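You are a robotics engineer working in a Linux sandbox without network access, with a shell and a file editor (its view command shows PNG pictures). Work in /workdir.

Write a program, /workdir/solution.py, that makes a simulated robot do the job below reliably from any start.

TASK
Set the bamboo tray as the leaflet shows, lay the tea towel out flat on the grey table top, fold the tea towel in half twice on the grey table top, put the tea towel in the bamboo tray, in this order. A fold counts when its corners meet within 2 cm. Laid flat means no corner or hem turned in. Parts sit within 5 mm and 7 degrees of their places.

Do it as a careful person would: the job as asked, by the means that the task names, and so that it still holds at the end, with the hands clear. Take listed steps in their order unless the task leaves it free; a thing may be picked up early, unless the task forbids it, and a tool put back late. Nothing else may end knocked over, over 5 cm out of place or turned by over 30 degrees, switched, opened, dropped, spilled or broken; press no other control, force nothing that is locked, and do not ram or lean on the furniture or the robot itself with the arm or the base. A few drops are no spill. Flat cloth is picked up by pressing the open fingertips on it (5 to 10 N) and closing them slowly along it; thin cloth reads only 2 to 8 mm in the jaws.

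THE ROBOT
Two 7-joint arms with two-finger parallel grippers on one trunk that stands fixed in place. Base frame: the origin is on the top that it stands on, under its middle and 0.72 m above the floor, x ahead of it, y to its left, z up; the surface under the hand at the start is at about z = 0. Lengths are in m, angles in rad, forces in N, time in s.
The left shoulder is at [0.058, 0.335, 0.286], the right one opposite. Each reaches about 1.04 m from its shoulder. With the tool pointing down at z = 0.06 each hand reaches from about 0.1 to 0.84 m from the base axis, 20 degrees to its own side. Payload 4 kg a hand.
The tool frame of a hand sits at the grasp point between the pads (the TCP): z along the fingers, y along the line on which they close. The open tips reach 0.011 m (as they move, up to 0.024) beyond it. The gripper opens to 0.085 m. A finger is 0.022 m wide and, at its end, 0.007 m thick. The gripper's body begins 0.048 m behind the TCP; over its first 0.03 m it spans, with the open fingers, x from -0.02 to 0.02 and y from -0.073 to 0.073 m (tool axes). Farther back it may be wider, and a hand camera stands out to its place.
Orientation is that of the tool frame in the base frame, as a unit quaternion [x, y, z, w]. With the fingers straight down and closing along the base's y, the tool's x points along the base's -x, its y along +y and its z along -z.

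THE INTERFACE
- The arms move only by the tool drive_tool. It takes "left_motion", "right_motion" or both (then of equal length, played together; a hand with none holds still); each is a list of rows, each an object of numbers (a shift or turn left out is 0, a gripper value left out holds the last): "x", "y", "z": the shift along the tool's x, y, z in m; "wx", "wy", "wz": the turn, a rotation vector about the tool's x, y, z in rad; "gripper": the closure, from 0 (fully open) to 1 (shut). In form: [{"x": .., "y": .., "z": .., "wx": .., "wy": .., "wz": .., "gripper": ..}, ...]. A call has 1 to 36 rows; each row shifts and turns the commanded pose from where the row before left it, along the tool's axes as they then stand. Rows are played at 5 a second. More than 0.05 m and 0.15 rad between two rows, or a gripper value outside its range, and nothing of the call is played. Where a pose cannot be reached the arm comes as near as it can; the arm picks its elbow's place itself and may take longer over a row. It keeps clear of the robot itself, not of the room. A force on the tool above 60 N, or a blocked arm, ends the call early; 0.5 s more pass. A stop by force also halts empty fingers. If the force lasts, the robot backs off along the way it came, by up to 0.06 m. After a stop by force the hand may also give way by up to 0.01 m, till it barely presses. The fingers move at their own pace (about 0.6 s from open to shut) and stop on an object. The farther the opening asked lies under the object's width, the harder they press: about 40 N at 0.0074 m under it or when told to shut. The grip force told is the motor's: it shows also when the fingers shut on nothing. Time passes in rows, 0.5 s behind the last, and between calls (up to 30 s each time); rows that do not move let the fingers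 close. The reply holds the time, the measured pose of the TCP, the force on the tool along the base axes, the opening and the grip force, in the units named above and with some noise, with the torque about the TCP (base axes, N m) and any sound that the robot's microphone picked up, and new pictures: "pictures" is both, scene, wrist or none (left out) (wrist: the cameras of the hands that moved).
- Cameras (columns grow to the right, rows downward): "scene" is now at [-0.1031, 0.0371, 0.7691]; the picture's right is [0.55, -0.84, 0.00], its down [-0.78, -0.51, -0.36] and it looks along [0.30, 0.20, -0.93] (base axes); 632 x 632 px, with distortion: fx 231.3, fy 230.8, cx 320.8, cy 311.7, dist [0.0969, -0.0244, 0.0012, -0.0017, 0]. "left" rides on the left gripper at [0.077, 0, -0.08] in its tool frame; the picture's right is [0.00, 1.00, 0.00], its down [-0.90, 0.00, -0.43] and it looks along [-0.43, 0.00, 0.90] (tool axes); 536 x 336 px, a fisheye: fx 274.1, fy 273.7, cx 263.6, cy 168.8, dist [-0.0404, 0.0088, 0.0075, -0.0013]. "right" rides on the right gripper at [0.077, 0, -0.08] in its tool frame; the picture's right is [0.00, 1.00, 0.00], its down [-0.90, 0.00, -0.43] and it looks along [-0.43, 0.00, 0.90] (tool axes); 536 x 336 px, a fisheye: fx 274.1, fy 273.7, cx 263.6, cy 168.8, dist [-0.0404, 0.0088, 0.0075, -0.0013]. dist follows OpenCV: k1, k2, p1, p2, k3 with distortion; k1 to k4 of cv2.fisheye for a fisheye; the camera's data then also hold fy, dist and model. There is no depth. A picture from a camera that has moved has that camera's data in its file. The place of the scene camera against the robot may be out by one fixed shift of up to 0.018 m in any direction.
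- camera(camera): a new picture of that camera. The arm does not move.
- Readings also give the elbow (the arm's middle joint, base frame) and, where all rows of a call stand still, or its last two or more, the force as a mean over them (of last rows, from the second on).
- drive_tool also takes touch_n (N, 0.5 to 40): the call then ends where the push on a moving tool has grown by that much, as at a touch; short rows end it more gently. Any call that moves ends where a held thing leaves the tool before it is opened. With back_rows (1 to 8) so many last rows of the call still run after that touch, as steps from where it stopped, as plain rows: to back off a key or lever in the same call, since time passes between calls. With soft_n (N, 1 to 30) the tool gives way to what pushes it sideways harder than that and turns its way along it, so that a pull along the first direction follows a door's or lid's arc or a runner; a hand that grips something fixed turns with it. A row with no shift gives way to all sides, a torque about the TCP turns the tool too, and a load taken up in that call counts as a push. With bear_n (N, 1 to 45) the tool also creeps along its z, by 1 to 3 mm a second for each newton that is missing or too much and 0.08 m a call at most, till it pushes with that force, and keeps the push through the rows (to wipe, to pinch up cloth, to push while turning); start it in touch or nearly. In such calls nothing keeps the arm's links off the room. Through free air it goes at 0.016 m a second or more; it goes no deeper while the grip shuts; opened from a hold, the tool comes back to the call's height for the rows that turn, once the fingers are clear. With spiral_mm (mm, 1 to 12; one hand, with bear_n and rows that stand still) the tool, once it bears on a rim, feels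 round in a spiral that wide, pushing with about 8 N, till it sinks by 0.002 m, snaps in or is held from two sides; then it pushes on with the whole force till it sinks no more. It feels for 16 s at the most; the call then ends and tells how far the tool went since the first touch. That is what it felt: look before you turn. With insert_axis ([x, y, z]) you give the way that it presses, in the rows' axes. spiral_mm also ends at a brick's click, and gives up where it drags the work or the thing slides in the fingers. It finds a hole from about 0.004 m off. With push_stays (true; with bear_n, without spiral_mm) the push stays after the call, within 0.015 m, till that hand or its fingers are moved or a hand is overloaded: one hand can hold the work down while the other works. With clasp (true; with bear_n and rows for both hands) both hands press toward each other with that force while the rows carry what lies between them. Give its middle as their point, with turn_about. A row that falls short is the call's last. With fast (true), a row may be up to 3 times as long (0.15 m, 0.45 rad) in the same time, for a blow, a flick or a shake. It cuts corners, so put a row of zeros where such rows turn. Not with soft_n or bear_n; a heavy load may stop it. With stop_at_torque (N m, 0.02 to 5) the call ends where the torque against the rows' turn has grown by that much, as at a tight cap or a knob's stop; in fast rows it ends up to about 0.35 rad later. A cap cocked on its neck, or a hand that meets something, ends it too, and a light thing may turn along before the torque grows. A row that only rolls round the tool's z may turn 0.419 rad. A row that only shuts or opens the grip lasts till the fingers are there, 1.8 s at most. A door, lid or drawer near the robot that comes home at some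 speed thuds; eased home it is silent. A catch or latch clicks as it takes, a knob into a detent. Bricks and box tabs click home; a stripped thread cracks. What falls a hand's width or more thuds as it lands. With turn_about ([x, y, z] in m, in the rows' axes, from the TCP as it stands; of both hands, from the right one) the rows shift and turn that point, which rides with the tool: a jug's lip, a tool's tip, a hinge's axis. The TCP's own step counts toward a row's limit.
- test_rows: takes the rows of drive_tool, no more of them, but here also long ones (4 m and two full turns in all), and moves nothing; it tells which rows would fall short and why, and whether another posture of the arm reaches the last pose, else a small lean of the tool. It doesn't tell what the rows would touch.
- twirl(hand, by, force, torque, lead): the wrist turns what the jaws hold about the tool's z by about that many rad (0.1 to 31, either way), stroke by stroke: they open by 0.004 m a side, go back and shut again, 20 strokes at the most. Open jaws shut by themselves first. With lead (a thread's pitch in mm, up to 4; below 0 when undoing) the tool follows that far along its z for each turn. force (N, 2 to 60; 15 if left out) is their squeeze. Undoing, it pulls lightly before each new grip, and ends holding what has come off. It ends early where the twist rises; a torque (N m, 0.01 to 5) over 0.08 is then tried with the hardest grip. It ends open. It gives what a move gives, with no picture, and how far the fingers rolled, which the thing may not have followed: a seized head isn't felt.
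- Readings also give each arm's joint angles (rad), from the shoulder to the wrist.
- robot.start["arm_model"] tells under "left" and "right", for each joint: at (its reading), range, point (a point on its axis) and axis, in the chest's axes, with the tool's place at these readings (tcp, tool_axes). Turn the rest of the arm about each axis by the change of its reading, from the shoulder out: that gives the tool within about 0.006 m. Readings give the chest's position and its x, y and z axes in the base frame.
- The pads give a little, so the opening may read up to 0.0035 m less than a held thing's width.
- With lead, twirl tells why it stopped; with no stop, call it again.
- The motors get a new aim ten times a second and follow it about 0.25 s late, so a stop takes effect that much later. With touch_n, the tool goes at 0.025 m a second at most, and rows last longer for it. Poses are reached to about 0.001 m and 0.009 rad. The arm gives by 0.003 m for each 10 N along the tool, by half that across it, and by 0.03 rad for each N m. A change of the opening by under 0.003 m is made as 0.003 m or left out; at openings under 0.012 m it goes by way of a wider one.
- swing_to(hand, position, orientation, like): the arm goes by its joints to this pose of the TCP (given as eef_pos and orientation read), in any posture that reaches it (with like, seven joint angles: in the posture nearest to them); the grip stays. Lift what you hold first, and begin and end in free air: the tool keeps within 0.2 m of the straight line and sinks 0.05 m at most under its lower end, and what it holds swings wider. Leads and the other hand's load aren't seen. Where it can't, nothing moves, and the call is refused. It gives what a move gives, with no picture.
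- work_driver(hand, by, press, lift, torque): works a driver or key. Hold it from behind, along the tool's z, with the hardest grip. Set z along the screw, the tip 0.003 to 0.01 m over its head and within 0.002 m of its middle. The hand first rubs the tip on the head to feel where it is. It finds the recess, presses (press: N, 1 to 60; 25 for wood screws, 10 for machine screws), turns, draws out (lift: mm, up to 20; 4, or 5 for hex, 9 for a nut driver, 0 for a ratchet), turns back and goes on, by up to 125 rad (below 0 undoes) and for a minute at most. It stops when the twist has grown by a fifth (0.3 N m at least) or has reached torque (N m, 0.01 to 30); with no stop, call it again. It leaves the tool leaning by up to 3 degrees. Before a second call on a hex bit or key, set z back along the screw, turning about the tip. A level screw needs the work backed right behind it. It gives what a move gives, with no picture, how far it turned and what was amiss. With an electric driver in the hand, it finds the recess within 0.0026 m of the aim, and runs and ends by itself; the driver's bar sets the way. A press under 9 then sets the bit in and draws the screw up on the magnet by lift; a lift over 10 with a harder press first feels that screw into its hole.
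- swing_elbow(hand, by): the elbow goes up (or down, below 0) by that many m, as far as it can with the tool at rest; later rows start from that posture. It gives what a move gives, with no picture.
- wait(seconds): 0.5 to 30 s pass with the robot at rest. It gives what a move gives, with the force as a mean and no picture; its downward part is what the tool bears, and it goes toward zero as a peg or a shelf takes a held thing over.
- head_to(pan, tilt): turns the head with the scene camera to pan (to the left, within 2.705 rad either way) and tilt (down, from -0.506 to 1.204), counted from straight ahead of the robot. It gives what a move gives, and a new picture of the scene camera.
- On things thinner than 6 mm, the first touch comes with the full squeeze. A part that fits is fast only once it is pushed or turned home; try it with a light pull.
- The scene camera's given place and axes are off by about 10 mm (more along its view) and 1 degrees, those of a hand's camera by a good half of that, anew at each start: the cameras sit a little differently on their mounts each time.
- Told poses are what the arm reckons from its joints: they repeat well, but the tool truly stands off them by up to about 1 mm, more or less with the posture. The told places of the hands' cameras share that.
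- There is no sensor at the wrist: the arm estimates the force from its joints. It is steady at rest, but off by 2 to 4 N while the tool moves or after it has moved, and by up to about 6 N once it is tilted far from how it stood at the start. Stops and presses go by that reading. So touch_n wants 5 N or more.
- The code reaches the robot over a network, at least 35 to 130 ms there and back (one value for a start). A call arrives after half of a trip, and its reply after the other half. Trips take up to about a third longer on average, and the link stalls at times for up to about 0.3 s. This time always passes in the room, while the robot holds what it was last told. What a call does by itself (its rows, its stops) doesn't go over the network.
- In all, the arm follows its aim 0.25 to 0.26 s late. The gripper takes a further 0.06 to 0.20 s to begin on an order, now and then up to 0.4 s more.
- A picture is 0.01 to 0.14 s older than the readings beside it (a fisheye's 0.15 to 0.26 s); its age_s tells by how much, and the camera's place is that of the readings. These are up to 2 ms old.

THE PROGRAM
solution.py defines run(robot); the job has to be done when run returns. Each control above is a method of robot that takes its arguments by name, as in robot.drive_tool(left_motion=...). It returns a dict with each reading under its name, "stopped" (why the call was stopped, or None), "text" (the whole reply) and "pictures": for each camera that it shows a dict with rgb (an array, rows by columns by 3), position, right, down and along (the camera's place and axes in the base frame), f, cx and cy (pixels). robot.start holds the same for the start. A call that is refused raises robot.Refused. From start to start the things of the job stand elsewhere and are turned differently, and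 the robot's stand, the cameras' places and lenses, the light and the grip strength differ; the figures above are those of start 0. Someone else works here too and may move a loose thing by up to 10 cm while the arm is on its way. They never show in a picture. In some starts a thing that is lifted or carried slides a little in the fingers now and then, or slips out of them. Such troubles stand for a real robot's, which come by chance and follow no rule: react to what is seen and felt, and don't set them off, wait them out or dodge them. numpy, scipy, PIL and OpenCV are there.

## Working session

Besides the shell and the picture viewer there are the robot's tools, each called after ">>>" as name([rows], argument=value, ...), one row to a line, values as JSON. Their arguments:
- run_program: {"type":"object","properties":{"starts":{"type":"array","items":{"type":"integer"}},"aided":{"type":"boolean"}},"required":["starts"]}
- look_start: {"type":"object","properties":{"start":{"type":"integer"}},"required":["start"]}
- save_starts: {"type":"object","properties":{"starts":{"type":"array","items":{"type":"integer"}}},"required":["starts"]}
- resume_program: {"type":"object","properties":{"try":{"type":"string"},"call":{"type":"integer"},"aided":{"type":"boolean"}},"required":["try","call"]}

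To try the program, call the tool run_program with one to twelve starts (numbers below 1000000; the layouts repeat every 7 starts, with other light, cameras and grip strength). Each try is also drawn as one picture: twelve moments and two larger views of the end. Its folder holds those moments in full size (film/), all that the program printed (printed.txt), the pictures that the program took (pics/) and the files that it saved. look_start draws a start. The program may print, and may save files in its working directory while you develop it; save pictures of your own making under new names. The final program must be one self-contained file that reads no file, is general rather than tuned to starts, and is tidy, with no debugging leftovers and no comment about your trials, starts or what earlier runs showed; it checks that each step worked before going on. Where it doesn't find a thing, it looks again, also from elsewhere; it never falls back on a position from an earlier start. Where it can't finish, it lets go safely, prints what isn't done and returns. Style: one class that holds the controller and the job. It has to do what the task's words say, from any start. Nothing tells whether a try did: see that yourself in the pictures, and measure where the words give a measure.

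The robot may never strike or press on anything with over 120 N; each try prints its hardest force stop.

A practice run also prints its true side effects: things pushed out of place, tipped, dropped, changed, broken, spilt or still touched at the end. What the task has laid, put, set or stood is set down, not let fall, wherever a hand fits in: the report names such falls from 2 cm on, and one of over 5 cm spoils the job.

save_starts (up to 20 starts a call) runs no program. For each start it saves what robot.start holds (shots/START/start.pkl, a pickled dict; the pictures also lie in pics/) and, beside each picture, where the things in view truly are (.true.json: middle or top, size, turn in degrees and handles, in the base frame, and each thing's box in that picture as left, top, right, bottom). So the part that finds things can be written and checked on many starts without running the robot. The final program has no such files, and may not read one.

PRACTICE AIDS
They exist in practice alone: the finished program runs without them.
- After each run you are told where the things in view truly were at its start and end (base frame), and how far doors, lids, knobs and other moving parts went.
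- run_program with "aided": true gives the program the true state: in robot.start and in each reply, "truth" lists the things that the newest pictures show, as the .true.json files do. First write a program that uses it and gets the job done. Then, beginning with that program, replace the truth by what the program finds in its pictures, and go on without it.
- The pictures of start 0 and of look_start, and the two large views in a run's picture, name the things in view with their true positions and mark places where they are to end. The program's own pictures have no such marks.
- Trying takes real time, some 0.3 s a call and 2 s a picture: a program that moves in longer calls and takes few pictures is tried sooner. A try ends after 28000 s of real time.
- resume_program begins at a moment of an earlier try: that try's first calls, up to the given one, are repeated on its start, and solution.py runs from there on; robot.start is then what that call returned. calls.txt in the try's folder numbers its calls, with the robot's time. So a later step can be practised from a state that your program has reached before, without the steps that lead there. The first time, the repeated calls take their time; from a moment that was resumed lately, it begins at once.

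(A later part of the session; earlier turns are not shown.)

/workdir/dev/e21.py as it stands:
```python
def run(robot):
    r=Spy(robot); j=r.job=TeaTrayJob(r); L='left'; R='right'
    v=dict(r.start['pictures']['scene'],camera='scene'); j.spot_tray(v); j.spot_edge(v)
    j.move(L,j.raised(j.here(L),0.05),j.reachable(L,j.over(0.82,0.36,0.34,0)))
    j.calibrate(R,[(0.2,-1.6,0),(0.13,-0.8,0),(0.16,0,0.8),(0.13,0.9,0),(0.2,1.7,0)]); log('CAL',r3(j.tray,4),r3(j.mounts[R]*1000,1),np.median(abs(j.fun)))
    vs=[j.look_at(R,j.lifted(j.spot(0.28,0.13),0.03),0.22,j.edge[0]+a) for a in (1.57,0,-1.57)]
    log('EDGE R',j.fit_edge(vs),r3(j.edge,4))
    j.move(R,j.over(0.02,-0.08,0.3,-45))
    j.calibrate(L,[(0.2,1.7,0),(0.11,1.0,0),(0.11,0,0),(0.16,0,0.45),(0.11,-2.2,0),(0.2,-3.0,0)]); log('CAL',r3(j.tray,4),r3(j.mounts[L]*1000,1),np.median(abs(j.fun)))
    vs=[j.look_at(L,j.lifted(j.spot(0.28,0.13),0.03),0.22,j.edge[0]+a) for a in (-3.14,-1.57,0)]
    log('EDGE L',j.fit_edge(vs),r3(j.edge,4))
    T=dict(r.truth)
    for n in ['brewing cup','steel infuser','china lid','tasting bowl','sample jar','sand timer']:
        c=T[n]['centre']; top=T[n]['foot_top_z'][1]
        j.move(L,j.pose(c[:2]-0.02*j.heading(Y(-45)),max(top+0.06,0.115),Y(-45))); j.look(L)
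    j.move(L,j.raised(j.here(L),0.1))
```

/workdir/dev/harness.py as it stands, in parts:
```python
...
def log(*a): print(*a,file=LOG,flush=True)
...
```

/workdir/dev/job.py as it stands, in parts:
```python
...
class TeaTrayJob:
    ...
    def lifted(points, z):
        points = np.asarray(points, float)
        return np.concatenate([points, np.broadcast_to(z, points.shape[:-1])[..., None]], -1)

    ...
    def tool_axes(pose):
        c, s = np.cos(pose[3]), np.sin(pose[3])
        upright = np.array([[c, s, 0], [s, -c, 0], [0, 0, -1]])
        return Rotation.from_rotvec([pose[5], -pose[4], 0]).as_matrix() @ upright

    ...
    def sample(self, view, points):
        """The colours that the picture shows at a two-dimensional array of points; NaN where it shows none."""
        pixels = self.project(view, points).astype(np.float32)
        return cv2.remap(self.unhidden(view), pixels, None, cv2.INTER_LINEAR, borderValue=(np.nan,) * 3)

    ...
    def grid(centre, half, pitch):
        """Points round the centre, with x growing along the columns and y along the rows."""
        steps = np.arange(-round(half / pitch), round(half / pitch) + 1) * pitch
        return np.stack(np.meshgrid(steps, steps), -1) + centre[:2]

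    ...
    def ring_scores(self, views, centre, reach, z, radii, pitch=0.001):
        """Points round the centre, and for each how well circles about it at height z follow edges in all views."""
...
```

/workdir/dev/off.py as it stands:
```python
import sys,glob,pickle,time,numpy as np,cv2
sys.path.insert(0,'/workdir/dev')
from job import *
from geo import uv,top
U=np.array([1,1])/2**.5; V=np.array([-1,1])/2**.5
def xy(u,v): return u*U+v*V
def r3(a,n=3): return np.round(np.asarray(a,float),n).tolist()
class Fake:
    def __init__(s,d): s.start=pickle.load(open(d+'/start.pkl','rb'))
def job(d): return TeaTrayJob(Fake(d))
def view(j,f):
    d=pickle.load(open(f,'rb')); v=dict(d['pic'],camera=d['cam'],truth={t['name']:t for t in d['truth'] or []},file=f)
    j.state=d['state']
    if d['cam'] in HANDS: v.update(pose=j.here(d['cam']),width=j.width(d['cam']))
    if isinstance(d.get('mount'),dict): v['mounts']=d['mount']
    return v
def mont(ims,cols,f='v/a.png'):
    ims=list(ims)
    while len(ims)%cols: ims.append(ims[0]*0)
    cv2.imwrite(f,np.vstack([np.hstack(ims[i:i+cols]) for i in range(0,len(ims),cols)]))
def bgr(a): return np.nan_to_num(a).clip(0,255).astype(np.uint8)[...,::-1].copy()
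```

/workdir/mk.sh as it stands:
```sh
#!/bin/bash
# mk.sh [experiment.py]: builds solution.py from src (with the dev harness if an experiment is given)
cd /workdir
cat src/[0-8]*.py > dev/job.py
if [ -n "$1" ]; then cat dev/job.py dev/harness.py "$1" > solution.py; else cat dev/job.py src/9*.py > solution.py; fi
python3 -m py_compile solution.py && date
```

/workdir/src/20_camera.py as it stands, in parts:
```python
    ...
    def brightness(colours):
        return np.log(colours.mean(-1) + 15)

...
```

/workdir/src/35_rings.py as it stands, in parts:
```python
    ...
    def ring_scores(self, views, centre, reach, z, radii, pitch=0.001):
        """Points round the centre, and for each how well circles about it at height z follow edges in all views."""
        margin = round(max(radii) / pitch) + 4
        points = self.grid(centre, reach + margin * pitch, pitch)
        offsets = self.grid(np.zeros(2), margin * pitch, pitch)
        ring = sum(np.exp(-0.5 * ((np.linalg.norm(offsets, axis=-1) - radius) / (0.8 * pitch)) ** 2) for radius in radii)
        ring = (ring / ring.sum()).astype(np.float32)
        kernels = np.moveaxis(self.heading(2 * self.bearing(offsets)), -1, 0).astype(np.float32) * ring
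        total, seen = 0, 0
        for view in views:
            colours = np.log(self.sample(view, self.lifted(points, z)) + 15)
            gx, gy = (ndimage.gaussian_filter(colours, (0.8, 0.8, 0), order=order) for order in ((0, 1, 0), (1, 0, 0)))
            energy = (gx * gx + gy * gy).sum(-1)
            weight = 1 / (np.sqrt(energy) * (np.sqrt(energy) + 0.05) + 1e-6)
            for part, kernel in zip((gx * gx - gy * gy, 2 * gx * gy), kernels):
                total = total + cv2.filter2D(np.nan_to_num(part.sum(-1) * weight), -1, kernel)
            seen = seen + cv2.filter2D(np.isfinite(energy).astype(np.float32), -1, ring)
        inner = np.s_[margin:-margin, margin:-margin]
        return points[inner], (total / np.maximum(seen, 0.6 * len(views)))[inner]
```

>>> run_program(starts=[2,4,8,9,10,11], aided=true)

```text
start 2: the program ran to its end; ended at 103 s after 78 calls; force stops 0; side effects: none; picture: runs/030_start2/film.png
truly, at the start (base frame, m): brewing cup middle [0.408, 0.128, 0.037], turned 36.0 degrees; steel infuser middle [0.279, 0.033, 0.032], turned 36.0 degrees; china lid middle [0.4, 0.02, 0.021], turned 36.0 degrees; tasting bowl middle [0.328, -0.033, 0.027], turned 36.0 degrees; sample jar middle [0.467, 0.065, 0.032], turned 36.0 degrees; sand timer middle [0.341, 0.084, 0.042], turned 36.0 degrees; tea towel middle [0.589, 0.655, 0.017], its own corners [[0.648, 0.542, 0.001], [0.747, 0.611, 0.001], [0.558, 0.821, 0.001], [0.446, 0.727, 0.001]], 43% lying open; grey table top top [0.235, 0.288, 0.0], turned -135.0 degrees; bamboo tray top [0.589, 0.309, 0.006], turned 45.0 degrees; short parts board middle [0.367, 0.048, 0.003], turned 36.0 degrees; tasting leaflet middle [0.219, 0.565, 0.133], turned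 40.0 degrees; bamboo tray middle [0.56, 0.338, 0.012], turned 45.0 degrees
truly, at the end (base frame, m): brewing cup middle [0.408, 0.128, 0.037], turned 36.0 degrees; steel infuser middle [0.279, 0.033, 0.032], turned 36.0 degrees; china lid middle [0.4, 0.02, 0.021], turned 36.0 degrees; tasting bowl middle [0.328, -0.033, 0.027], turned 36.0 degrees; sample jar middle [0.467, 0.065, 0.032], turned 36.0 degrees; sand timer middle [0.341, 0.084, 0.042], turned 36.0 degrees; tea towel middle [0.589, 0.655, 0.017], its own corners [[0.648, 0.542, 0.001], [0.747, 0.611, 0.001], [0.558, 0.821, 0.001], [0.446, 0.727, 0.001]], 43% lying open; grey table top top [0.235, 0.288, 0.0], turned -135.0 degrees; bamboo tray top [0.589, 0.309, 0.006], turned 45.0 degrees; short parts board middle [0.367, 0.048, 0.003], turned 36.0 degrees; bamboo tray middle [0.56, 0.338, 0.012], turned 45.0 degrees

start 4: the program ran to its end; ended at 105 s after 78 calls; force stops 0; side effects: none; picture: runs/030_start4/film.png
truly, at the start (base frame, m): brewing cup middle [0.408, 0.124, 0.037], turned 40.0 degrees; steel infuser middle [0.286, 0.02, 0.032], turned 40.0 degrees; china lid middle [0.408, 0.016, 0.021], turned 40.0 degrees; tasting bowl middle [0.339, -0.042, 0.027], turned 40.0 degrees; sample jar middle [0.471, 0.065, 0.032], turned 40.0 degrees; sand timer middle [0.344, 0.076, 0.042], turned 40.0 degrees; tea towel middle [0.588, 0.655, 0.017], its own corners [[0.648, 0.542, 0.001], [0.746, 0.611, 0.001], [0.558, 0.821, 0.001], [0.446, 0.727, 0.001]], 43% lying open; grey table top top [0.235, 0.289, 0.0], turned -135.0 degrees; bamboo tray top [0.589, 0.309, 0.006], turned 45.0 degrees; short parts board middle [0.373, 0.041, 0.003], turned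 40.0 degrees; bamboo tray middle [0.56, 0.338, 0.012], turned 45.0 degrees; tasting leaflet middle [0.189, 0.62, 0.133], turned 41.0 degrees
truly, at the end (base frame, m): brewing cup middle [0.408, 0.124, 0.037], turned 40.0 degrees; steel infuser middle [0.286, 0.02, 0.032], turned 40.0 degrees; china lid middle [0.408, 0.016, 0.021], turned 40.0 degrees; tasting bowl middle [0.339, -0.042, 0.027], turned 40.0 degrees; sample jar middle [0.471, 0.065, 0.032], turned 40.0 degrees; sand timer middle [0.344, 0.076, 0.042], turned 40.0 degrees; tea towel middle [0.588, 0.655, 0.017], its own corners [[0.648, 0.542, 0.001], [0.746, 0.611, 0.001], [0.558, 0.821, 0.001], [0.446, 0.727, 0.001]], 43% lying open; grey table top top [0.235, 0.289, 0.0], turned -135.0 degrees; bamboo tray top [0.589, 0.309, 0.006], turned 45.0 degrees; short parts board middle [0.373, 0.041, 0.003], turned 40.0 degrees; bamboo tray middle [0.56, 0.338, 0.012], turned 45.0 degrees

start 8: the program ran to its end; ended at 103 s after 78 calls; force stops 0; side effects: none; picture: runs/030_start8/film.png
truly, at the start (base frame, m): brewing cup middle [0.396, 0.122, 0.037], turned 40.0 degrees; steel infuser middle [0.274, 0.019, 0.032], turned 40.0 degrees; china lid middle [0.396, 0.014, 0.021], turned 40.0 degrees; tasting bowl middle [0.327, -0.044, 0.027], turned 40.0 degrees; sample jar middle [0.459, 0.064, 0.032], turned 40.0 degrees; sand timer middle [0.332, 0.074, 0.042], turned 40.0 degrees; tea towel middle [0.589, 0.655, 0.017], its own corners [[0.648, 0.542, 0.001], [0.747, 0.611, 0.001], [0.558, 0.821, 0.001], [0.446, 0.727, 0.001]], 43% lying open; grey table top top [0.235, 0.288, 0.0], turned -135.0 degrees; bamboo tray top [0.589, 0.309, 0.006], turned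 45.0 degrees; short parts board middle [0.361, 0.04, 0.003], turned 40.0 degrees; tasting leaflet middle [0.227, 0.585, 0.133], turned 46.0 degrees; bamboo tray middle [0.56, 0.338, 0.012], turned 45.0 degrees
truly, at the end (base frame, m): brewing cup middle [0.396, 0.122, 0.037], turned 40.0 degrees; steel infuser middle [0.274, 0.019, 0.032], turned 40.0 degrees; china lid middle [0.396, 0.014, 0.021], turned 40.0 degrees; tasting bowl middle [0.327, -0.044, 0.027], turned 40.0 degrees; sample jar middle [0.459, 0.064, 0.032], turned 40.0 degrees; sand timer middle [0.332, 0.074, 0.042], turned 40.0 degrees; tea towel middle [0.589, 0.655, 0.017], its own corners [[0.648, 0.542, 0.001], [0.747, 0.611, 0.001], [0.558, 0.821, 0.001], [0.446, 0.727, 0.001]], 43% lying open; grey table top top [0.235, 0.288, 0.0], turned -135.0 degrees; bamboo tray top [0.589, 0.309, 0.006], turned 45.0 degrees; short parts board middle [0.361, 0.04, 0.003], turned 40.0 degrees; bamboo tray middle [0.56, 0.338, 0.012], turned 45.0 degrees

start 9: the program ran to its end; ended at 102 s after 78 calls; force stops 0; side effects: none; picture: runs/030_start9/film.png
truly, at the start (base frame, m): brewing cup middle [0.408, 0.128, 0.037], turned 36.0 degrees; steel infuser middle [0.279, 0.033, 0.032], turned 36.0 degrees; china lid middle [0.4, 0.02, 0.021], turned 36.0 degrees; tasting bowl middle [0.328, -0.033, 0.027], turned 36.0 degrees; sample jar middle [0.467, 0.065, 0.032], turned 36.0 degrees; sand timer middle [0.341, 0.084, 0.042], turned 36.0 degrees; tea towel middle [0.589, 0.655, 0.017], its own corners [[0.648, 0.542, 0.001], [0.747, 0.611, 0.001], [0.558, 0.821, 0.001], [0.446, 0.727, 0.001]], 43% lying open; grey table top top [0.235, 0.288, 0.0], turned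 -135.0 degrees; bamboo tray top [0.589, 0.309, 0.006], turned 45.0 degrees; short parts board middle [0.367, 0.048, 0.003], turned 36.0 degrees; tasting leaflet middle [0.219, 0.565, 0.133], turned 40.0 degrees; bamboo tray middle [0.56, 0.338, 0.012], turned 45.0 degrees
truly, at the end (base frame, m): brewing cup middle [0.408, 0.128, 0.037], turned 36.0 degrees; steel infuser middle [0.279, 0.033, 0.032], turned 36.0 degrees; china lid middle [0.4, 0.02, 0.021], turned 36.0 degrees; tasting bowl middle [0.328, -0.033, 0.027], turned 36.0 degrees; sample jar middle [0.467, 0.065, 0.032], turned 36.0 degrees; sand timer middle [0.341, 0.084, 0.042], turned 36.0 degrees; tea towel middle [0.589, 0.655, 0.017], its own corners [[0.648, 0.542, 0.001], [0.747, 0.611, 0.001], [0.558, 0.821, 0.001], [0.446, 0.727, 0.001]], 43% lying open; grey table top top [0.235, 0.288, 0.0], turned -135.0 degrees; bamboo tray top [0.589, 0.309, 0.006], turned 45.0 degrees; short parts board middle [0.367, 0.048, 0.003], turned 36.0 degrees; bamboo tray middle [0.56, 0.338, 0.012], turned 45.0 degrees

start 10: the program ran to its end; ended at 105 s after 78 calls; force stops 0; side effects: none; picture: runs/030_start10/film.png
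truly, at the start (base frame, m): brewing cup middle [0.368, 0.116, 0.037], turned 48.0 degrees; steel infuser middle [0.261, -0.003, 0.032], turned 48.0 degrees; china lid middle [0.382, 0.009, 0.021], turned 48.0 degrees; tasting bowl middle [0.322, -0.058, 0.027], turned 48.0 degrees; sample jar middle [0.438, 0.066, 0.032], turned 48.0 degrees; sand timer middle [0.311, 0.06, 0.042], turned 48.0 degrees; tea towel middle [0.589, 0.655, 0.017], its own corners [[0.648, 0.542, 0.001], [0.747, 0.611, 0.001], [0.558, 0.821, 0.001], [0.446, 0.727, 0.001]], 43% lying open; grey table top top [0.235, 0.288, 0.0], turned -135.0 degrees; bamboo tray top [0.589, 0.309, 0.006], turned 45.0 degrees; tasting leaflet middle [0.204, 0.595, 0.133], turned 58.0 degrees; short parts board middle [0.344, 0.03, 0.003], turned 48.0 degrees; bamboo tray middle [0.56, 0.338, 0.012], turned 45.0 degrees
truly, at the end (base frame, m): brewing cup middle [0.368, 0.116, 0.037], turned 48.0 degrees; steel infuser middle [0.261, -0.003, 0.032], turned 48.0 degrees; china lid middle [0.382, 0.009, 0.021], turned 48.0 degrees; tasting bowl middle [0.322, -0.058, 0.027], turned 48.0 degrees; sample jar middle [0.438, 0.066, 0.032], turned 48.0 degrees; sand timer middle [0.311, 0.06, 0.042], turned 48.0 degrees; tea towel middle [0.589, 0.655, 0.017], its own corners [[0.648, 0.542, 0.001], [0.747, 0.611, 0.001], [0.558, 0.821, 0.001], [0.446, 0.727, 0.001]], 43% lying open; grey table top top [0.235, 0.288, 0.0], turned -135.0 degrees; bamboo tray top [0.589, 0.309, 0.006], turned 45.0 degrees; short parts board middle [0.344, 0.03, 0.003], turned 48.0 degrees

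start 11: the program ran to its end; ended at 108 s after 78 calls; force stops 0; side effects: none; picture: runs/030_start11/film.png
truly, at the start (base frame, m): brewing cup middle [0.408, 0.124, 0.037], turned 40.0 degrees; steel infuser middle [0.286, 0.02, 0.032], turned 40.0 degrees; china lid middle [0.408, 0.016, 0.021], turned 40.0 degrees; tasting bowl middle [0.339, -0.042, 0.027], turned 40.0 degrees; sample jar middle [0.471, 0.065, 0.032], turned 40.0 degrees; sand timer middle [0.344, 0.076, 0.042], turned 40.0 degrees; tea towel middle [0.588, 0.655, 0.017], its own corners [[0.648, 0.542, 0.001], [0.746, 0.611, 0.001], [0.558, 0.821, 0.001], [0.446, 0.727, 0.001]], 43% lying open; grey table top top [0.235, 0.289, 0.0], turned -135.0 degrees; bamboo tray top [0.589, 0.309, 0.006], turned 45.0 degrees; short parts board middle [0.373, 0.041, 0.003], turned 40.0 degrees; tasting leaflet middle [0.189, 0.62, 0.133], turned 41.0 degrees; bamboo tray middle [0.56, 0.338, 0.012], turned 45.0 degrees
truly, at the end (base frame, m): brewing cup middle [0.408, 0.124, 0.037], turned 40.0 degrees; steel infuser middle [0.286, 0.02, 0.032], turned 40.0 degrees; china lid middle [0.408, 0.016, 0.021], turned 40.0 degrees; tasting bowl middle [0.339, -0.042, 0.027], turned 40.0 degrees; sample jar middle [0.471, 0.065, 0.032], turned 40.0 degrees; sand timer middle [0.344, 0.076, 0.042], turned 40.0 degrees; tea towel middle [0.588, 0.655, 0.017], its own corners [[0.648, 0.542, 0.001], [0.746, 0.611, 0.001], [0.558, 0.821, 0.001], [0.446, 0.727, 0.001]], 43% lying open; grey table top top [0.235, 0.289, 0.0], turned -135.0 degrees; bamboo tray top [0.589, 0.309, 0.006], turned 45.0 degrees; short parts board middle [0.373, 0.041, 0.003], turned 40.0 degrees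; bamboo tray middle [0.56, 0.338, 0.012], turned 45.0 degrees
```

```bash
cd /workdir; grep -E "CAL|EDGE|REFUSED|short" runs/030*/log.txt | cut -c1-200; cat runs/030*/printed.txt | head
```

```text
runs/030_start10/log.txt:CAL [0.5596, 0.3376, 0.782] [-2.3, -1.6, -2.4, -9.7, 7.5, 3.3] 0.0007010807550873046
runs/030_start10/log.txt:EDGE R True [0.7805, -0.3598]
runs/030_start10/log.txt:42 drive_tool t64/59  l[0.5583, -0.0094, 0.1137] w0.0852 F[0.3, -1.1, -0.2] q[-0.1, 0.3, 0.0, 2.5, 0.0, -0.1, -0.6]  left hand out of reach, approached as far as the arm can: 
runs/030_start10/log.txt:CAL [0.5604, 0.3375, 0.7871] [2.6, 3.2, -7.3, -5.1, 2.4, 3.7] 0.00048728130743350747
runs/030_start10/log.txt:EDGE L True [0.7861, -0.3621]
runs/030_start11/log.txt:CAL [0.5609, 0.3391, 0.7861] [3.7, 10.2, -7.2, -14.6, 2.0, 5.0] 0.0006824790951016652
runs/030_start11/log.txt:EDGE R True [0.7861, -0.3613]
runs/030_start11/log.txt:42 drive_tool t66/61  l[0.5626, -0.0083, 0.1133] w0.0851 F[2.0, -0.7, -1.0] q[-0.1, 0.3, 0.1, 2.5, 0.0, -0.1, -0.6]  left hand out of reach, approached as far as the arm can: 
runs/030_start11/log.txt:CAL [0.5606, 0.3391, 0.787] [0.6, -0.6, 3.9, -14.4, 8.4, 1.3] 0.0005293005054943045
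runs/030_start11/log.txt:EDGE L True [0.7873, -0.3616]
runs/030_start2/log.txt:CAL [0.5602, 0.3386, 0.7926] [-0.3, -1.3, 5.0, 7.8, 4.4, 5.7] 0.0005563219727471981
runs/030_start2/log.txt:EDGE R True [0.7936, -0.3634]
runs/030_start2/log.txt:42 drive_tool t62/61  l[0.557, -0.0103, 0.1133] w0.0851 F[2.3, -1.1, 1.0] q[-0.1, 0.3, 0.1, 2.5, 0.1, -0.1, -0.7]  left hand out of reach, approached as far as the arm can: row
runs/030_start2/log.txt:CAL [0.5595, 0.3381, 0.7889] [-2.4, 4.5, -11.4, -2.0, 5.8, 1.7] 0.0005963030955703314
runs/030_start2/log.txt:EDGE L True [0.7889, -0.3612]
runs/030_start4/log.txt:CAL [0.5607, 0.3388, 0.7909] [-4.9, 3.9, -9.6, -2.5, 2.1, -5.2] 0.0006918033115171536
runs/030_start4/log.txt:EDGE R True [0.7923, -0.363]
runs/030_start4/log.txt:42 drive_tool t65/59  l[0.5521, -0.0057, 0.1136] w0.0851 F[1.1, -0.1, -0.2] q[-0.1, 0.3, 0.0, 2.5, 0.0, -0.1, -0.6]  left hand out of reach, approached as far as the arm can: r
runs/030_start4/log.txt:CAL [0.5587, 0.3376, 0.7762] [-2.9, -4.0, 14.7, 6.1, 11.9, 8.4] 0.0005352587620122309
runs/030_start4/log.txt:EDGE L True [0.7768, -0.3574]
runs/030_start8/log.txt:CAL [0.5615, 0.3394, 0.7877] [-0.5, -3.3, 3.8, -7.8, 2.4, -8.6] 0.0004440109215864509
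runs/030_start8/log.txt:EDGE R True [0.7889, -0.362]
runs/030_start8/log.txt:42 drive_tool t63/58  l[0.5583, -0.0125, 0.1125] w0.0851 F[-0.4, 0.4, -0.5] q[-0.2, 0.3, -0.0, 2.5, -0.2, -0.1, -0.4]  left hand out of reach, approached as far as the arm can:
runs/030_start8/log.txt:CAL [0.5599, 0.3388, 0.7902] [1.3, 4.5, -3.8, -0.1, -5.3, -3.2] 0.0005981513683281181
runs/030_start8/log.txt:EDGE L True [0.7902, -0.362]
runs/030_start9/log.txt:CAL [0.5607, 0.3391, 0.7902] [2.9, 0.3, -2.3, -2.8, 8.0, -10.8] 0.0005989635341506985
runs/030_start9/log.txt:EDGE R True [0.7899, -0.3625]
runs/030_start9/log.txt:42 drive_tool t63/57  l[0.5585, -0.0051, 0.1124] w0.0852 F[-1.5, -1.2, 0.2] q[-0.2, 0.3, -0.0, 2.5, -0.1, -0.1, -0.5]  left hand out of reach, approached as far as the arm can:
runs/030_start9/log.txt:CAL [0.5609, 0.3393, 0.7946] [4.3, 0.9, 5.3, -0.7, 9.1, -10.1] 0.0004532267940834594
runs/030_start9/log.txt:EDGE L True [0.7943, -0.363]
```

```bash
cd /workdir; cat > dev/t3.py <<'EOF'
from off import *
N=['brewing cup','steel infuser','china lid','tasting bowl','sample jar','sand timer']; Z=[.068,.058,.015,.048,.058,.078]
ims=[]
for st in (2,4,8,10):
    d=f'runs/030_start{st}'; j=job(d); fs=sorted(glob.glob(d+'/p*left.pkl')); vs=[view(j,f) for f in fs[-9:]]; j.mounts=vs[-1]['mounts']
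    for n,z,v in zip(N,Z,vs[3:]):
        c=np.array(vs[1]['truth'][n]['centre']); im=bgr(j.sample(v,j.lifted(j.grid(c,0.04,0.00035),z)))
        for r in (10,20,30): cv2.circle(im,(114,114),int(r/0.35),(0,255,255),1)
        ims.append(im)
mont(ims,6)
EOF
python3 dev/t3.py
```

```text
(no output)
```

View /workdir/v/a.png

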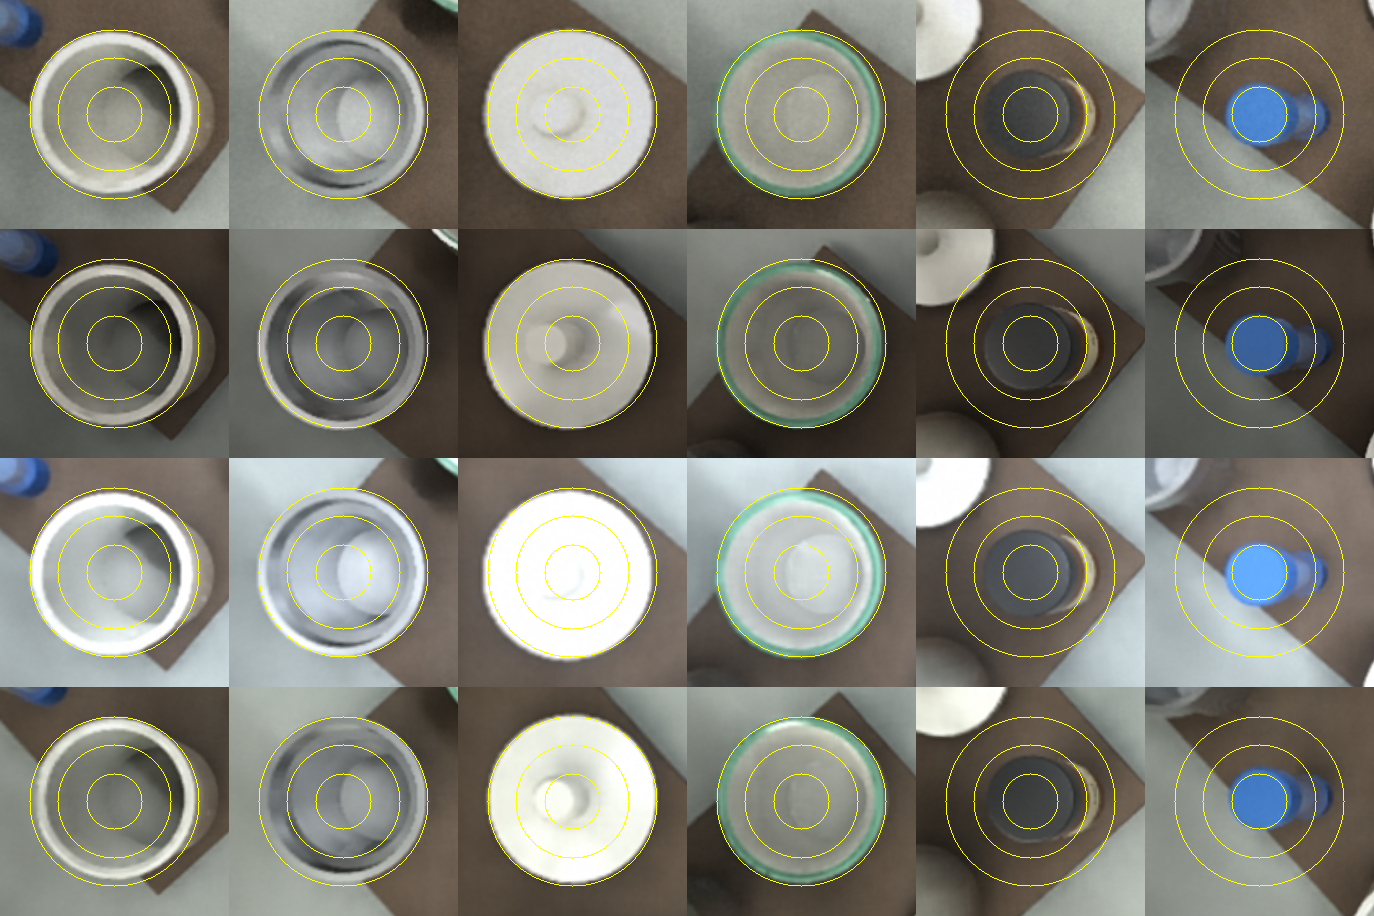

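```bash
cd /workdir; cat > dev/t4.py <<'EOF'
from off import *
N=['brewing cup','steel infuser','china lid','tasting bowl','sample jar','sand timer']; Z=[.068,.058,.015,.048,.058,.078]; RR=[.026,.026,.029,.027,.016,.011]
D=[]
for st in (2,4,8,10,11):
    d=f'runs/030_start{st}'; j=job(d); fs=sorted(glob.glob(d+'/p*left.pkl')); vs=[view(j,f) for f in fs[-9:]]; j.mounts=vs[-1]['mounts']; D.append((j,vs))
for k,(n,z,R) in enumerate(zip(N,Z,RR)):
    print(n); rs=R+np.arange(-5,5)*0.001; print('      ',r3(rs*1000,0))
    for dz in (-0.004,-0.002,0,0.002,0.004):
        print('%.3f'%(z+dz),r3([np.mean([j.ring_scores(vs[:3]+[vs[3+k]],np.array(vs[1]['truth'][n]['centre']),0.001,z+dz,[r])[1].max() for j,vs in D[:3]]) for r in rs],2))
EOF
python3 dev/t4.py
```

```text
brewing cup
       [21.0, 22.0, 23.0, 24.0, 25.0, 26.0, 27.0, 28.0, 29.0, 30.0]
0.064 [0.44, 0.49, 0.54, 0.62, 0.64, 0.65, 0.68, 0.69, 0.65, 0.57]
0.066 [0.43, 0.5, 0.6, 0.71, 0.68, 0.67, 0.68, 0.71, 0.7, 0.57]
0.068 [0.4, 0.49, 0.65, 0.74, 0.67, 0.67, 0.66, 0.74, 0.71, 0.53]
0.070 [0.39, 0.5, 0.67, 0.72, 0.65, 0.68, 0.67, 0.73, 0.64, 0.46]
0.072 [0.39, 0.51, 0.62, 0.66, 0.65, 0.67, 0.68, 0.65, 0.54, 0.4]
steel infuser
       [21.0, 22.0, 23.0, 24.0, 25.0, 26.0, 27.0, 28.0, 29.0, 30.0]
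0.054 [0.45, 0.46, 0.43, 0.44, 0.48, 0.52, 0.59, 0.68, 0.68, 0.58]
0.056 [0.43, 0.43, 0.42, 0.44, 0.48, 0.53, 0.63, 0.7, 0.68, 0.61]
0.058 [0.37, 0.41, 0.42, 0.44, 0.49, 0.57, 0.66, 0.69, 0.69, 0.61]
0.060 [0.33, 0.39, 0.4, 0.45, 0.54, 0.58, 0.66, 0.67, 0.67, 0.56]
0.062 [0.31, 0.33, 0.38, 0.46, 0.55, 0.58, 0.63, 0.65, 0.63, 0.5]
china lid
       [24.0, 25.0, 26.0, 27.0, 28.0, 29.0, 30.0, 31.0, 32.0, 33.0]
0.011 [0.09, 0.19, 0.31, 0.41, 0.56, 0.72, 0.77, 0.7, 0.6, 0.5]
0.013 [0.09, 0.2, 0.32, 0.43, 0.62, 0.79, 0.81, 0.71, 0.58, 0.47]
0.015 [0.1, 0.21, 0.34, 0.45, 0.69, 0.83, 0.83, 0.69, 0.56, 0.44]
0.017 [0.11, 0.23, 0.36, 0.49, 0.74, 0.85, 0.81, 0.65, 0.52, 0.41]
0.019 [0.14, 0.26, 0.37, 0.54, 0.76, 0.84, 0.76, 0.6, 0.48, 0.38]
tasting bowl
       [22.0, 23.0, 24.0, 25.0, 26.0, 27.0, 28.0, 29.0, 30.0, 31.0]
0.044 [0.38, 0.4, 0.43, 0.47, 0.53, 0.59, 0.67, 0.68, 0.61, 0.52]
0.046 [0.37, 0.4, 0.42, 0.48, 0.55, 0.62, 0.68, 0.68, 0.62, 0.51]
0.048 [0.36, 0.39, 0.42, 0.5, 0.57, 0.63, 0.68, 0.68, 0.61, 0.49]
0.050 [0.35, 0.38, 0.44, 0.52, 0.59, 0.63, 0.67, 0.67, 0.58, 0.45]
0.052 [0.35, 0.39, 0.46, 0.53, 0.58, 0.62, 0.65, 0.63, 0.52, 0.41]
sample jar
       [11.0, 12.0, 13.0, 14.0, 15.0, 16.0, 17.0, 18.0, 19.0, 20.0]
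0.054 [0.2, 0.32, 0.4, 0.53, 0.59, 0.56, 0.5, 0.42, 0.33, 0.25]
0.056 [0.2, 0.32, 0.41, 0.58, 0.63, 0.58, 0.46, 0.36, 0.27, 0.2]
0.058 [0.23, 0.32, 0.41, 0.59, 0.63, 0.55, 0.42, 0.32, 0.24, 0.17]
0.060 [0.25, 0.31, 0.41, 0.55, 0.59, 0.49, 0.37, 0.29, 0.21, 0.16]
0.062 [0.26, 0.31, 0.41, 0.48, 0.48, 0.4, 0.31, 0.25, 0.2, 0.17]
sand timer
       [6.0, 7.0, 8.0, 9.0, 10.0, 11.0, 12.0, 13.0, 14.0, 15.0]
0.074 [0.23, 0.3, 0.36, 0.49, 0.61, 0.66, 0.66, 0.58, 0.41, 0.26]
0.076 [0.2, 0.29, 0.37, 0.54, 0.68, 0.71, 0.66, 0.55, 0.38, 0.23]
0.078 [0.16, 0.27, 0.37, 0.57, 0.71, 0.72, 0.64, 0.5, 0.34, 0.2]
0.080 [0.13, 0.25, 0.39, 0.58, 0.7, 0.7, 0.6, 0.45, 0.3, 0.17]
0.082 [0.13, 0.25, 0.4, 0.56, 0.67, 0.66, 0.55, 0.4, 0.27, 0.16]
```

```bash
cd /workdir; python3 - <<'EOF'
s=open('src/35_rings.py').read()
s=s.replace("""            weight = 1 / (np.sqrt(energy) * (np.sqrt(energy) + 0.05) + 1e-6)
""","""            strongest = ndimage.maximum_filter(np.nan_to_num(energy), 5)
            weight = 1 / (strongest + 0.03 * np.sqrt(strongest) + 1e-6)
""")
open('src/35_rings.py','w').write(s)
s=open('src/20_camera.py').read()
s=s.replace("return np.log(colours.mean(-1) + 15)","return colours.mean(-1) / (np.nanmean(colours) + 1)")
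open('src/20_camera.py','w').write(s)
EOF
./mk.sh dev/e21.py; python3 dev/t4.py; cat > dev/t5.py <<'EOF'
from off import *
N=['brewing cup','steel infuser','china lid','tasting bowl','sample jar','sand timer']; Z=[.068,.058,.017,.048,.058,.078]; RR=[(.024,.0283),(.029,.027),(.0292,),(.029,.026),(.015,),(.0107,)]
for st in (2,4,11):
    d=f'runs/030_start{st}'; j=job(d); fs=sorted(glob.glob(d+'/p*left.pkl')); vs=[view(j,f) for f in fs[-9:]]; j.mounts=vs[-1]['mounts']
    C=np.array([vs[1]['truth'][n]['centre'][:2] for n in N]); t=time.time()
    for k,(n,z,R) in enumerate(zip(N,Z,RR)):
        o=''
        for dz in (0,-0.006):
            P,S=j.ring_scores(vs[:3],C.mean(0),0.2,z+dz,R); d=np.linalg.norm(P[:,:,None]-C,axis=-1)
            o+=' '.join('%.2f'%S[d[...,i]<0.025].max() for i in range(6))+' | %.2f    '%S[d.min(-1)>0.025].max()
        print('%-14s'%n,o)
    print(time.time()-t)
EOF
python3 dev/t5.py
```

```text
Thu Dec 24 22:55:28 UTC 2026
brewing cup
       [21.0, 22.0, 23.0, 24.0, 25.0, 26.0, 27.0, 28.0, 29.0, 30.0]
0.064 [0.25, 0.26, 0.29, 0.33, 0.31, 0.34, 0.37, 0.36, 0.36, 0.3]
0.066 [0.23, 0.27, 0.33, 0.42, 0.34, 0.36, 0.37, 0.39, 0.43, 0.3]
0.068 [0.21, 0.27, 0.38, 0.48, 0.32, 0.36, 0.34, 0.46, 0.45, 0.28]
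0.070 [0.2, 0.26, 0.4, 0.42, 0.31, 0.35, 0.34, 0.45, 0.38, 0.23]
0.072 [0.2, 0.27, 0.35, 0.34, 0.32, 0.35, 0.35, 0.37, 0.29, 0.19]
steel infuser
       [21.0, 22.0, 23.0, 24.0, 25.0, 26.0, 27.0, 28.0, 29.0, 30.0]
0.054 [0.27, 0.24, 0.2, 0.19, 0.21, 0.26, 0.29, 0.38, 0.37, 0.31]
0.056 [0.25, 0.22, 0.2, 0.19, 0.2, 0.24, 0.33, 0.4, 0.39, 0.33]
0.058 [0.21, 0.22, 0.2, 0.2, 0.22, 0.26, 0.36, 0.39, 0.41, 0.36]
0.060 [0.18, 0.2, 0.2, 0.22, 0.28, 0.25, 0.34, 0.37, 0.4, 0.33]
0.062 [0.16, 0.17, 0.19, 0.24, 0.28, 0.25, 0.29, 0.34, 0.37, 0.27]
china lid
       [24.0, 25.0, 26.0, 27.0, 28.0, 29.0, 30.0, 31.0, 32.0, 33.0]
0.011 [0.01, 0.05, 0.12, 0.19, 0.25, 0.37, 0.42, 0.36, 0.3, 0.23]
0.013 [0.01, 0.05, 0.13, 0.21, 0.27, 0.43, 0.49, 0.37, 0.29, 0.23]
0.015 [0.01, 0.05, 0.14, 0.22, 0.29, 0.49, 0.54, 0.35, 0.29, 0.21]
0.017 [0.01, 0.06, 0.16, 0.24, 0.32, 0.54, 0.51, 0.32, 0.27, 0.18]
0.019 [0.02, 0.08, 0.17, 0.24, 0.36, 0.52, 0.44, 0.29, 0.23, 0.16]
tasting bowl
       [22.0, 23.0, 24.0, 25.0, 26.0, 27.0, 28.0, 29.0, 30.0, 31.0]
0.044 [0.24, 0.23, 0.19, 0.21, 0.24, 0.26, 0.35, 0.41, 0.35, 0.27]
0.046 [0.23, 0.21, 0.18, 0.21, 0.24, 0.28, 0.38, 0.43, 0.36, 0.27]
0.048 [0.22, 0.2, 0.19, 0.2, 0.24, 0.31, 0.38, 0.44, 0.37, 0.26]
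0.050 [0.21, 0.19, 0.2, 0.21, 0.24, 0.3, 0.37, 0.43, 0.33, 0.24]
0.052 [0.2, 0.2, 0.21, 0.22, 0.23, 0.29, 0.35, 0.38, 0.29, 0.22]
sample jar
       [11.0, 12.0, 13.0, 14.0, 15.0, 16.0, 17.0, 18.0, 19.0, 20.0]
0.054 [0.1, 0.16, 0.19, 0.27, 0.33, 0.3, 0.24, 0.23, 0.17, 0.12]
0.056 [0.09, 0.16, 0.2, 0.31, 0.38, 0.31, 0.23, 0.17, 0.12, 0.1]
0.058 [0.11, 0.18, 0.21, 0.33, 0.37, 0.28, 0.2, 0.17, 0.11, 0.09]
0.060 [0.14, 0.17, 0.22, 0.3, 0.31, 0.23, 0.17, 0.14, 0.11, 0.08]
0.062 [0.14, 0.17, 0.22, 0.24, 0.23, 0.19, 0.14, 0.12, 0.1, 0.09]
sand timer
       [6.0, 7.0, 8.0, 9.0, 10.0, 11.0, 12.0, 13.0, 14.0, 15.0]
0.074 [0.09, 0.16, 0.2, 0.23, 0.31, 0.4, 0.42, 0.36, 0.22, 0.14]
0.076 [0.06, 0.13, 0.21, 0.26, 0.37, 0.49, 0.43, 0.32, 0.21, 0.11]
0.078 [0.03, 0.1, 0.19, 0.27, 0.42, 0.52, 0.4, 0.28, 0.19, 0.08]
0.080 [0.02, 0.08, 0.17, 0.28, 0.43, 0.48, 0.35, 0.25, 0.16, 0.08]
0.082 [0.04, 0.08, 0.16, 0.29, 0.4, 0.4, 0.3, 0.21, 0.13, 0.08]
brewing cup    0.52 0.24 0.10 0.19 0.10 0.07 | 0.09    0.34 0.28 0.11 0.22 0.11 0.07 | 0.09    
steel infuser  0.33 0.33 0.11 0.24 0.13 0.07 | 0.10    0.30 0.32 0.13 0.32 0.14 0.07 | 0.11    
china lid      0.23 0.20 0.62 0.22 0.15 0.11 | 0.18    0.23 0.20 0.46 0.22 0.15 0.12 | 0.20    
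tasting bowl   0.25 0.27 0.14 0.32 0.13 0.07 | 0.10    0.23 0.25 0.16 0.29 0.13 0.07 | 0.11    
sample jar     0.19 0.17 0.17 0.14 0.47 0.18 | 0.12    0.16 0.18 0.13 0.18 0.36 0.12 | 0.13    
sand timer     0.16 0.16 0.10 0.12 0.12 0.54 | 0.13    0.15 0.17 0.12 0.10 0.17 0.40 | 0.14    
2.5908403396606445
brewing cup    0.54 0.29 0.12 0.17 0.10 0.10 | 0.09    0.34 0.30 0.11 0.20 0.11 0.09 | 0.09    
steel infuser  0.35 0.36 0.12 0.23 0.13 0.09 | 0.10    0.31 0.33 0.13 0.32 0.14 0.08 | 0.11    
china lid      0.33 0.21 0.61 0.22 0.14 0.10 | 0.21    0.29 0.20 0.42 0.21 0.16 0.12 | 0.20    
tasting bowl   0.30 0.28 0.15 0.31 0.13 0.08 | 0.10    0.29 0.25 0.15 0.25 0.14 0.09 | 0.10    
sample jar     0.22 0.16 0.17 0.18 0.39 0.17 | 0.11    0.20 0.16 0.13 0.18 0.29 0.13 | 0.11    
sand timer     0.15 0.11 0.10 0.13 0.13 0.51 | 0.12    0.16 0.13 0.11 0.13 0.15 0.33 | 0.13    
2.5847978591918945
brewing cup    0.53 0.28 0.11 0.18 0.09 0.09 | 0.10    0.36 0.29 0.12 0.22 0.11 0.09 | 0.10    
steel infuser  0.37 0.37 0.12 0.26 0.12 0.09 | 0.12    0.32 0.33 0.14 0.34 0.12 0.09 | 0.13    
china lid      0.31 0.21 0.62 0.24 0.13 0.11 | 0.20    0.30 0.20 0.43 0.21 0.13 0.12 | 0.22    
tasting bowl   0.29 0.28 0.17 0.33 0.11 0.09 | 0.11    0.28 0.25 0.18 0.28 0.11 0.09 | 0.12    
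sample jar     0.22 0.16 0.17 0.16 0.41 0.19 | 0.13    0.21 0.16 0.13 0.19 0.32 0.16 | 0.14    
sand timer     0.15 0.14 0.11 0.13 0.13 0.52 | 0.13    0.17 0.15 0.11 0.13 0.18 0.38 | 0.14    
2.6571261882781982
```

```bash
cd /workdir; cat > dev/t6.py <<'EOF'
from off import *
N=['brewing cup','steel infuser','china lid','tasting bowl','sample jar','sand timer']
for st in (4,5):
    d=f'runs/008_start{st}'; j=job(d)
    for f in sorted(glob.glob(d+'/p*left.pkl'))[14:]:
        v=view(j,f)
        for n in N:
            t=v['truth'].get(n)
            if t:
                o=(np.array(t['centre'])-v['pose'][:3])@j.tool_axes(v['pose'])
                if np.linalg.norm(o)<0.05 and v['width']<0.06 and abs(o[1])<0.01: print(st,f[-13:-9],n,v['width'],r3(o*1000,1),{k:t[k] for k in t if k in('tilt','lean','yaw','foot_top_z')})
print(t)
EOF
python3 dev/t6.py
```

```text
4 0039 brewing cup 0.0555 [-0.1, 0.4, 21.1] {'yaw': 41.0, 'tilt': 1, 'foot_top_z': [0.035, 0.098]}
4 0042 brewing cup 0.0555 [0.4, -0.0, 20.6] {'yaw': 85.0, 'tilt': 0, 'foot_top_z': [0.03, 0.092]}
4 0056 steel infuser 0.0585 [-0.1, 0.3, 36.2] {'yaw': 40.0, 'tilt': 0, 'foot_top_z': [0.035, 0.087]}
4 0059 steel infuser 0.0585 [0.2, 0.5, 36.1] {'yaw': 85.0, 'tilt': 0, 'foot_top_z': [0.091, 0.144]}
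4 0073 china lid 0.0156 [-0.6, 0.6, 25.6] {'yaw': 40.0, 'tilt': 1, 'foot_top_z': [0.035, 0.065]}
4 0076 china lid 0.0156 [-1.0, 0.6, 25.6] {'yaw': 85.0, 'tilt': 0, 'foot_top_z': [0.089, 0.119]}
4 0090 tasting bowl 0.0562 [0.1, 0.5, 24.3] {'yaw': 40.0, 'tilt': 0, 'foot_top_z': [0.035, 0.077]}
4 0093 tasting bowl 0.0562 [-0.1, 0.1, 24.1] {'yaw': -4.0, 'tilt': 0, 'foot_top_z': [0.03, 0.072]}
4 0124 sand timer 0.022 [-0.5, -0.1, 31.4] {'yaw': 40.0, 'tilt': 1, 'foot_top_z': [0.035, 0.108]}
4 0127 sand timer 0.022 [-0.3, 0.6, 31.7] {'yaw': 40.0, 'tilt': 0, 'foot_top_z': [0.027, 0.099]}
5 0039 brewing cup 0.0552 [-0.5, 0.5, 20.3] {'yaw': 36.0, 'tilt': 0, 'foot_top_z': [0.036, 0.098]}
5 0042 brewing cup 0.0552 [0.4, 0.5, 20.3] {'yaw': 80.0, 'tilt': 0, 'foot_top_z': [0.031, 0.093]}
5 0056 steel infuser 0.0583 [-0.4, 0.3, 35.4] {'yaw': 36.0, 'tilt': 0, 'foot_top_z': [0.037, 0.089]}
5 0059 steel infuser 0.0583 [0.0, -0.4, 35.7] {'yaw': 80.0, 'tilt': 0, 'foot_top_z': [0.092, 0.144]}
5 0073 china lid 0.0156 [0.0, 0.0, 24.7] {'yaw': 35.0, 'tilt': 0, 'foot_top_z': [0.037, 0.066]}
5 0076 china lid 0.0156 [0.1, 0.1, 24.1] {'yaw': 80.0, 'tilt': 0, 'foot_top_z': [0.091, 0.12]}
5 0090 tasting bowl 0.0568 [-0.9, 0.1, 24.8] {'yaw': 35.0, 'tilt': 1, 'foot_top_z': [0.035, 0.078]}
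5 0093 tasting bowl 0.0568 [0.1, 1.0, 24.3] {'yaw': -10.0, 'tilt': 0, 'foot_top_z': [0.027, 0.07]}
5 0107 sample jar 0.0317 [-0.8, 0.6, 27.0] {'yaw': 35.0, 'tilt': 0, 'foot_top_z': [0.036, 0.088]}
5 0110 sample jar 0.0312 [-0.6, 0.6, 31.6] {'yaw': 79.0, 'tilt': 0, 'foot_top_z': [0.024, 0.076]}
5 0124 sand timer 0.0216 [0.3, 0.3, 30.8] {'yaw': 35.0, 'tilt': 0, 'foot_top_z': [0.037, 0.109]}
5 0127 sand timer 0.0216 [1.0, 0.3, 30.4] {'yaw': 35.0, 'tilt': 0, 'foot_top_z': [0.031, 0.103]}
{'name': 'sand timer', 'centre': [0.554, 0.494, 0.042], 'size': [0.022, 0.022, 0.072], 'yaw': 35.0, 'tilt': 0, 'foot_top_z': [0.006, 0.078]}
```

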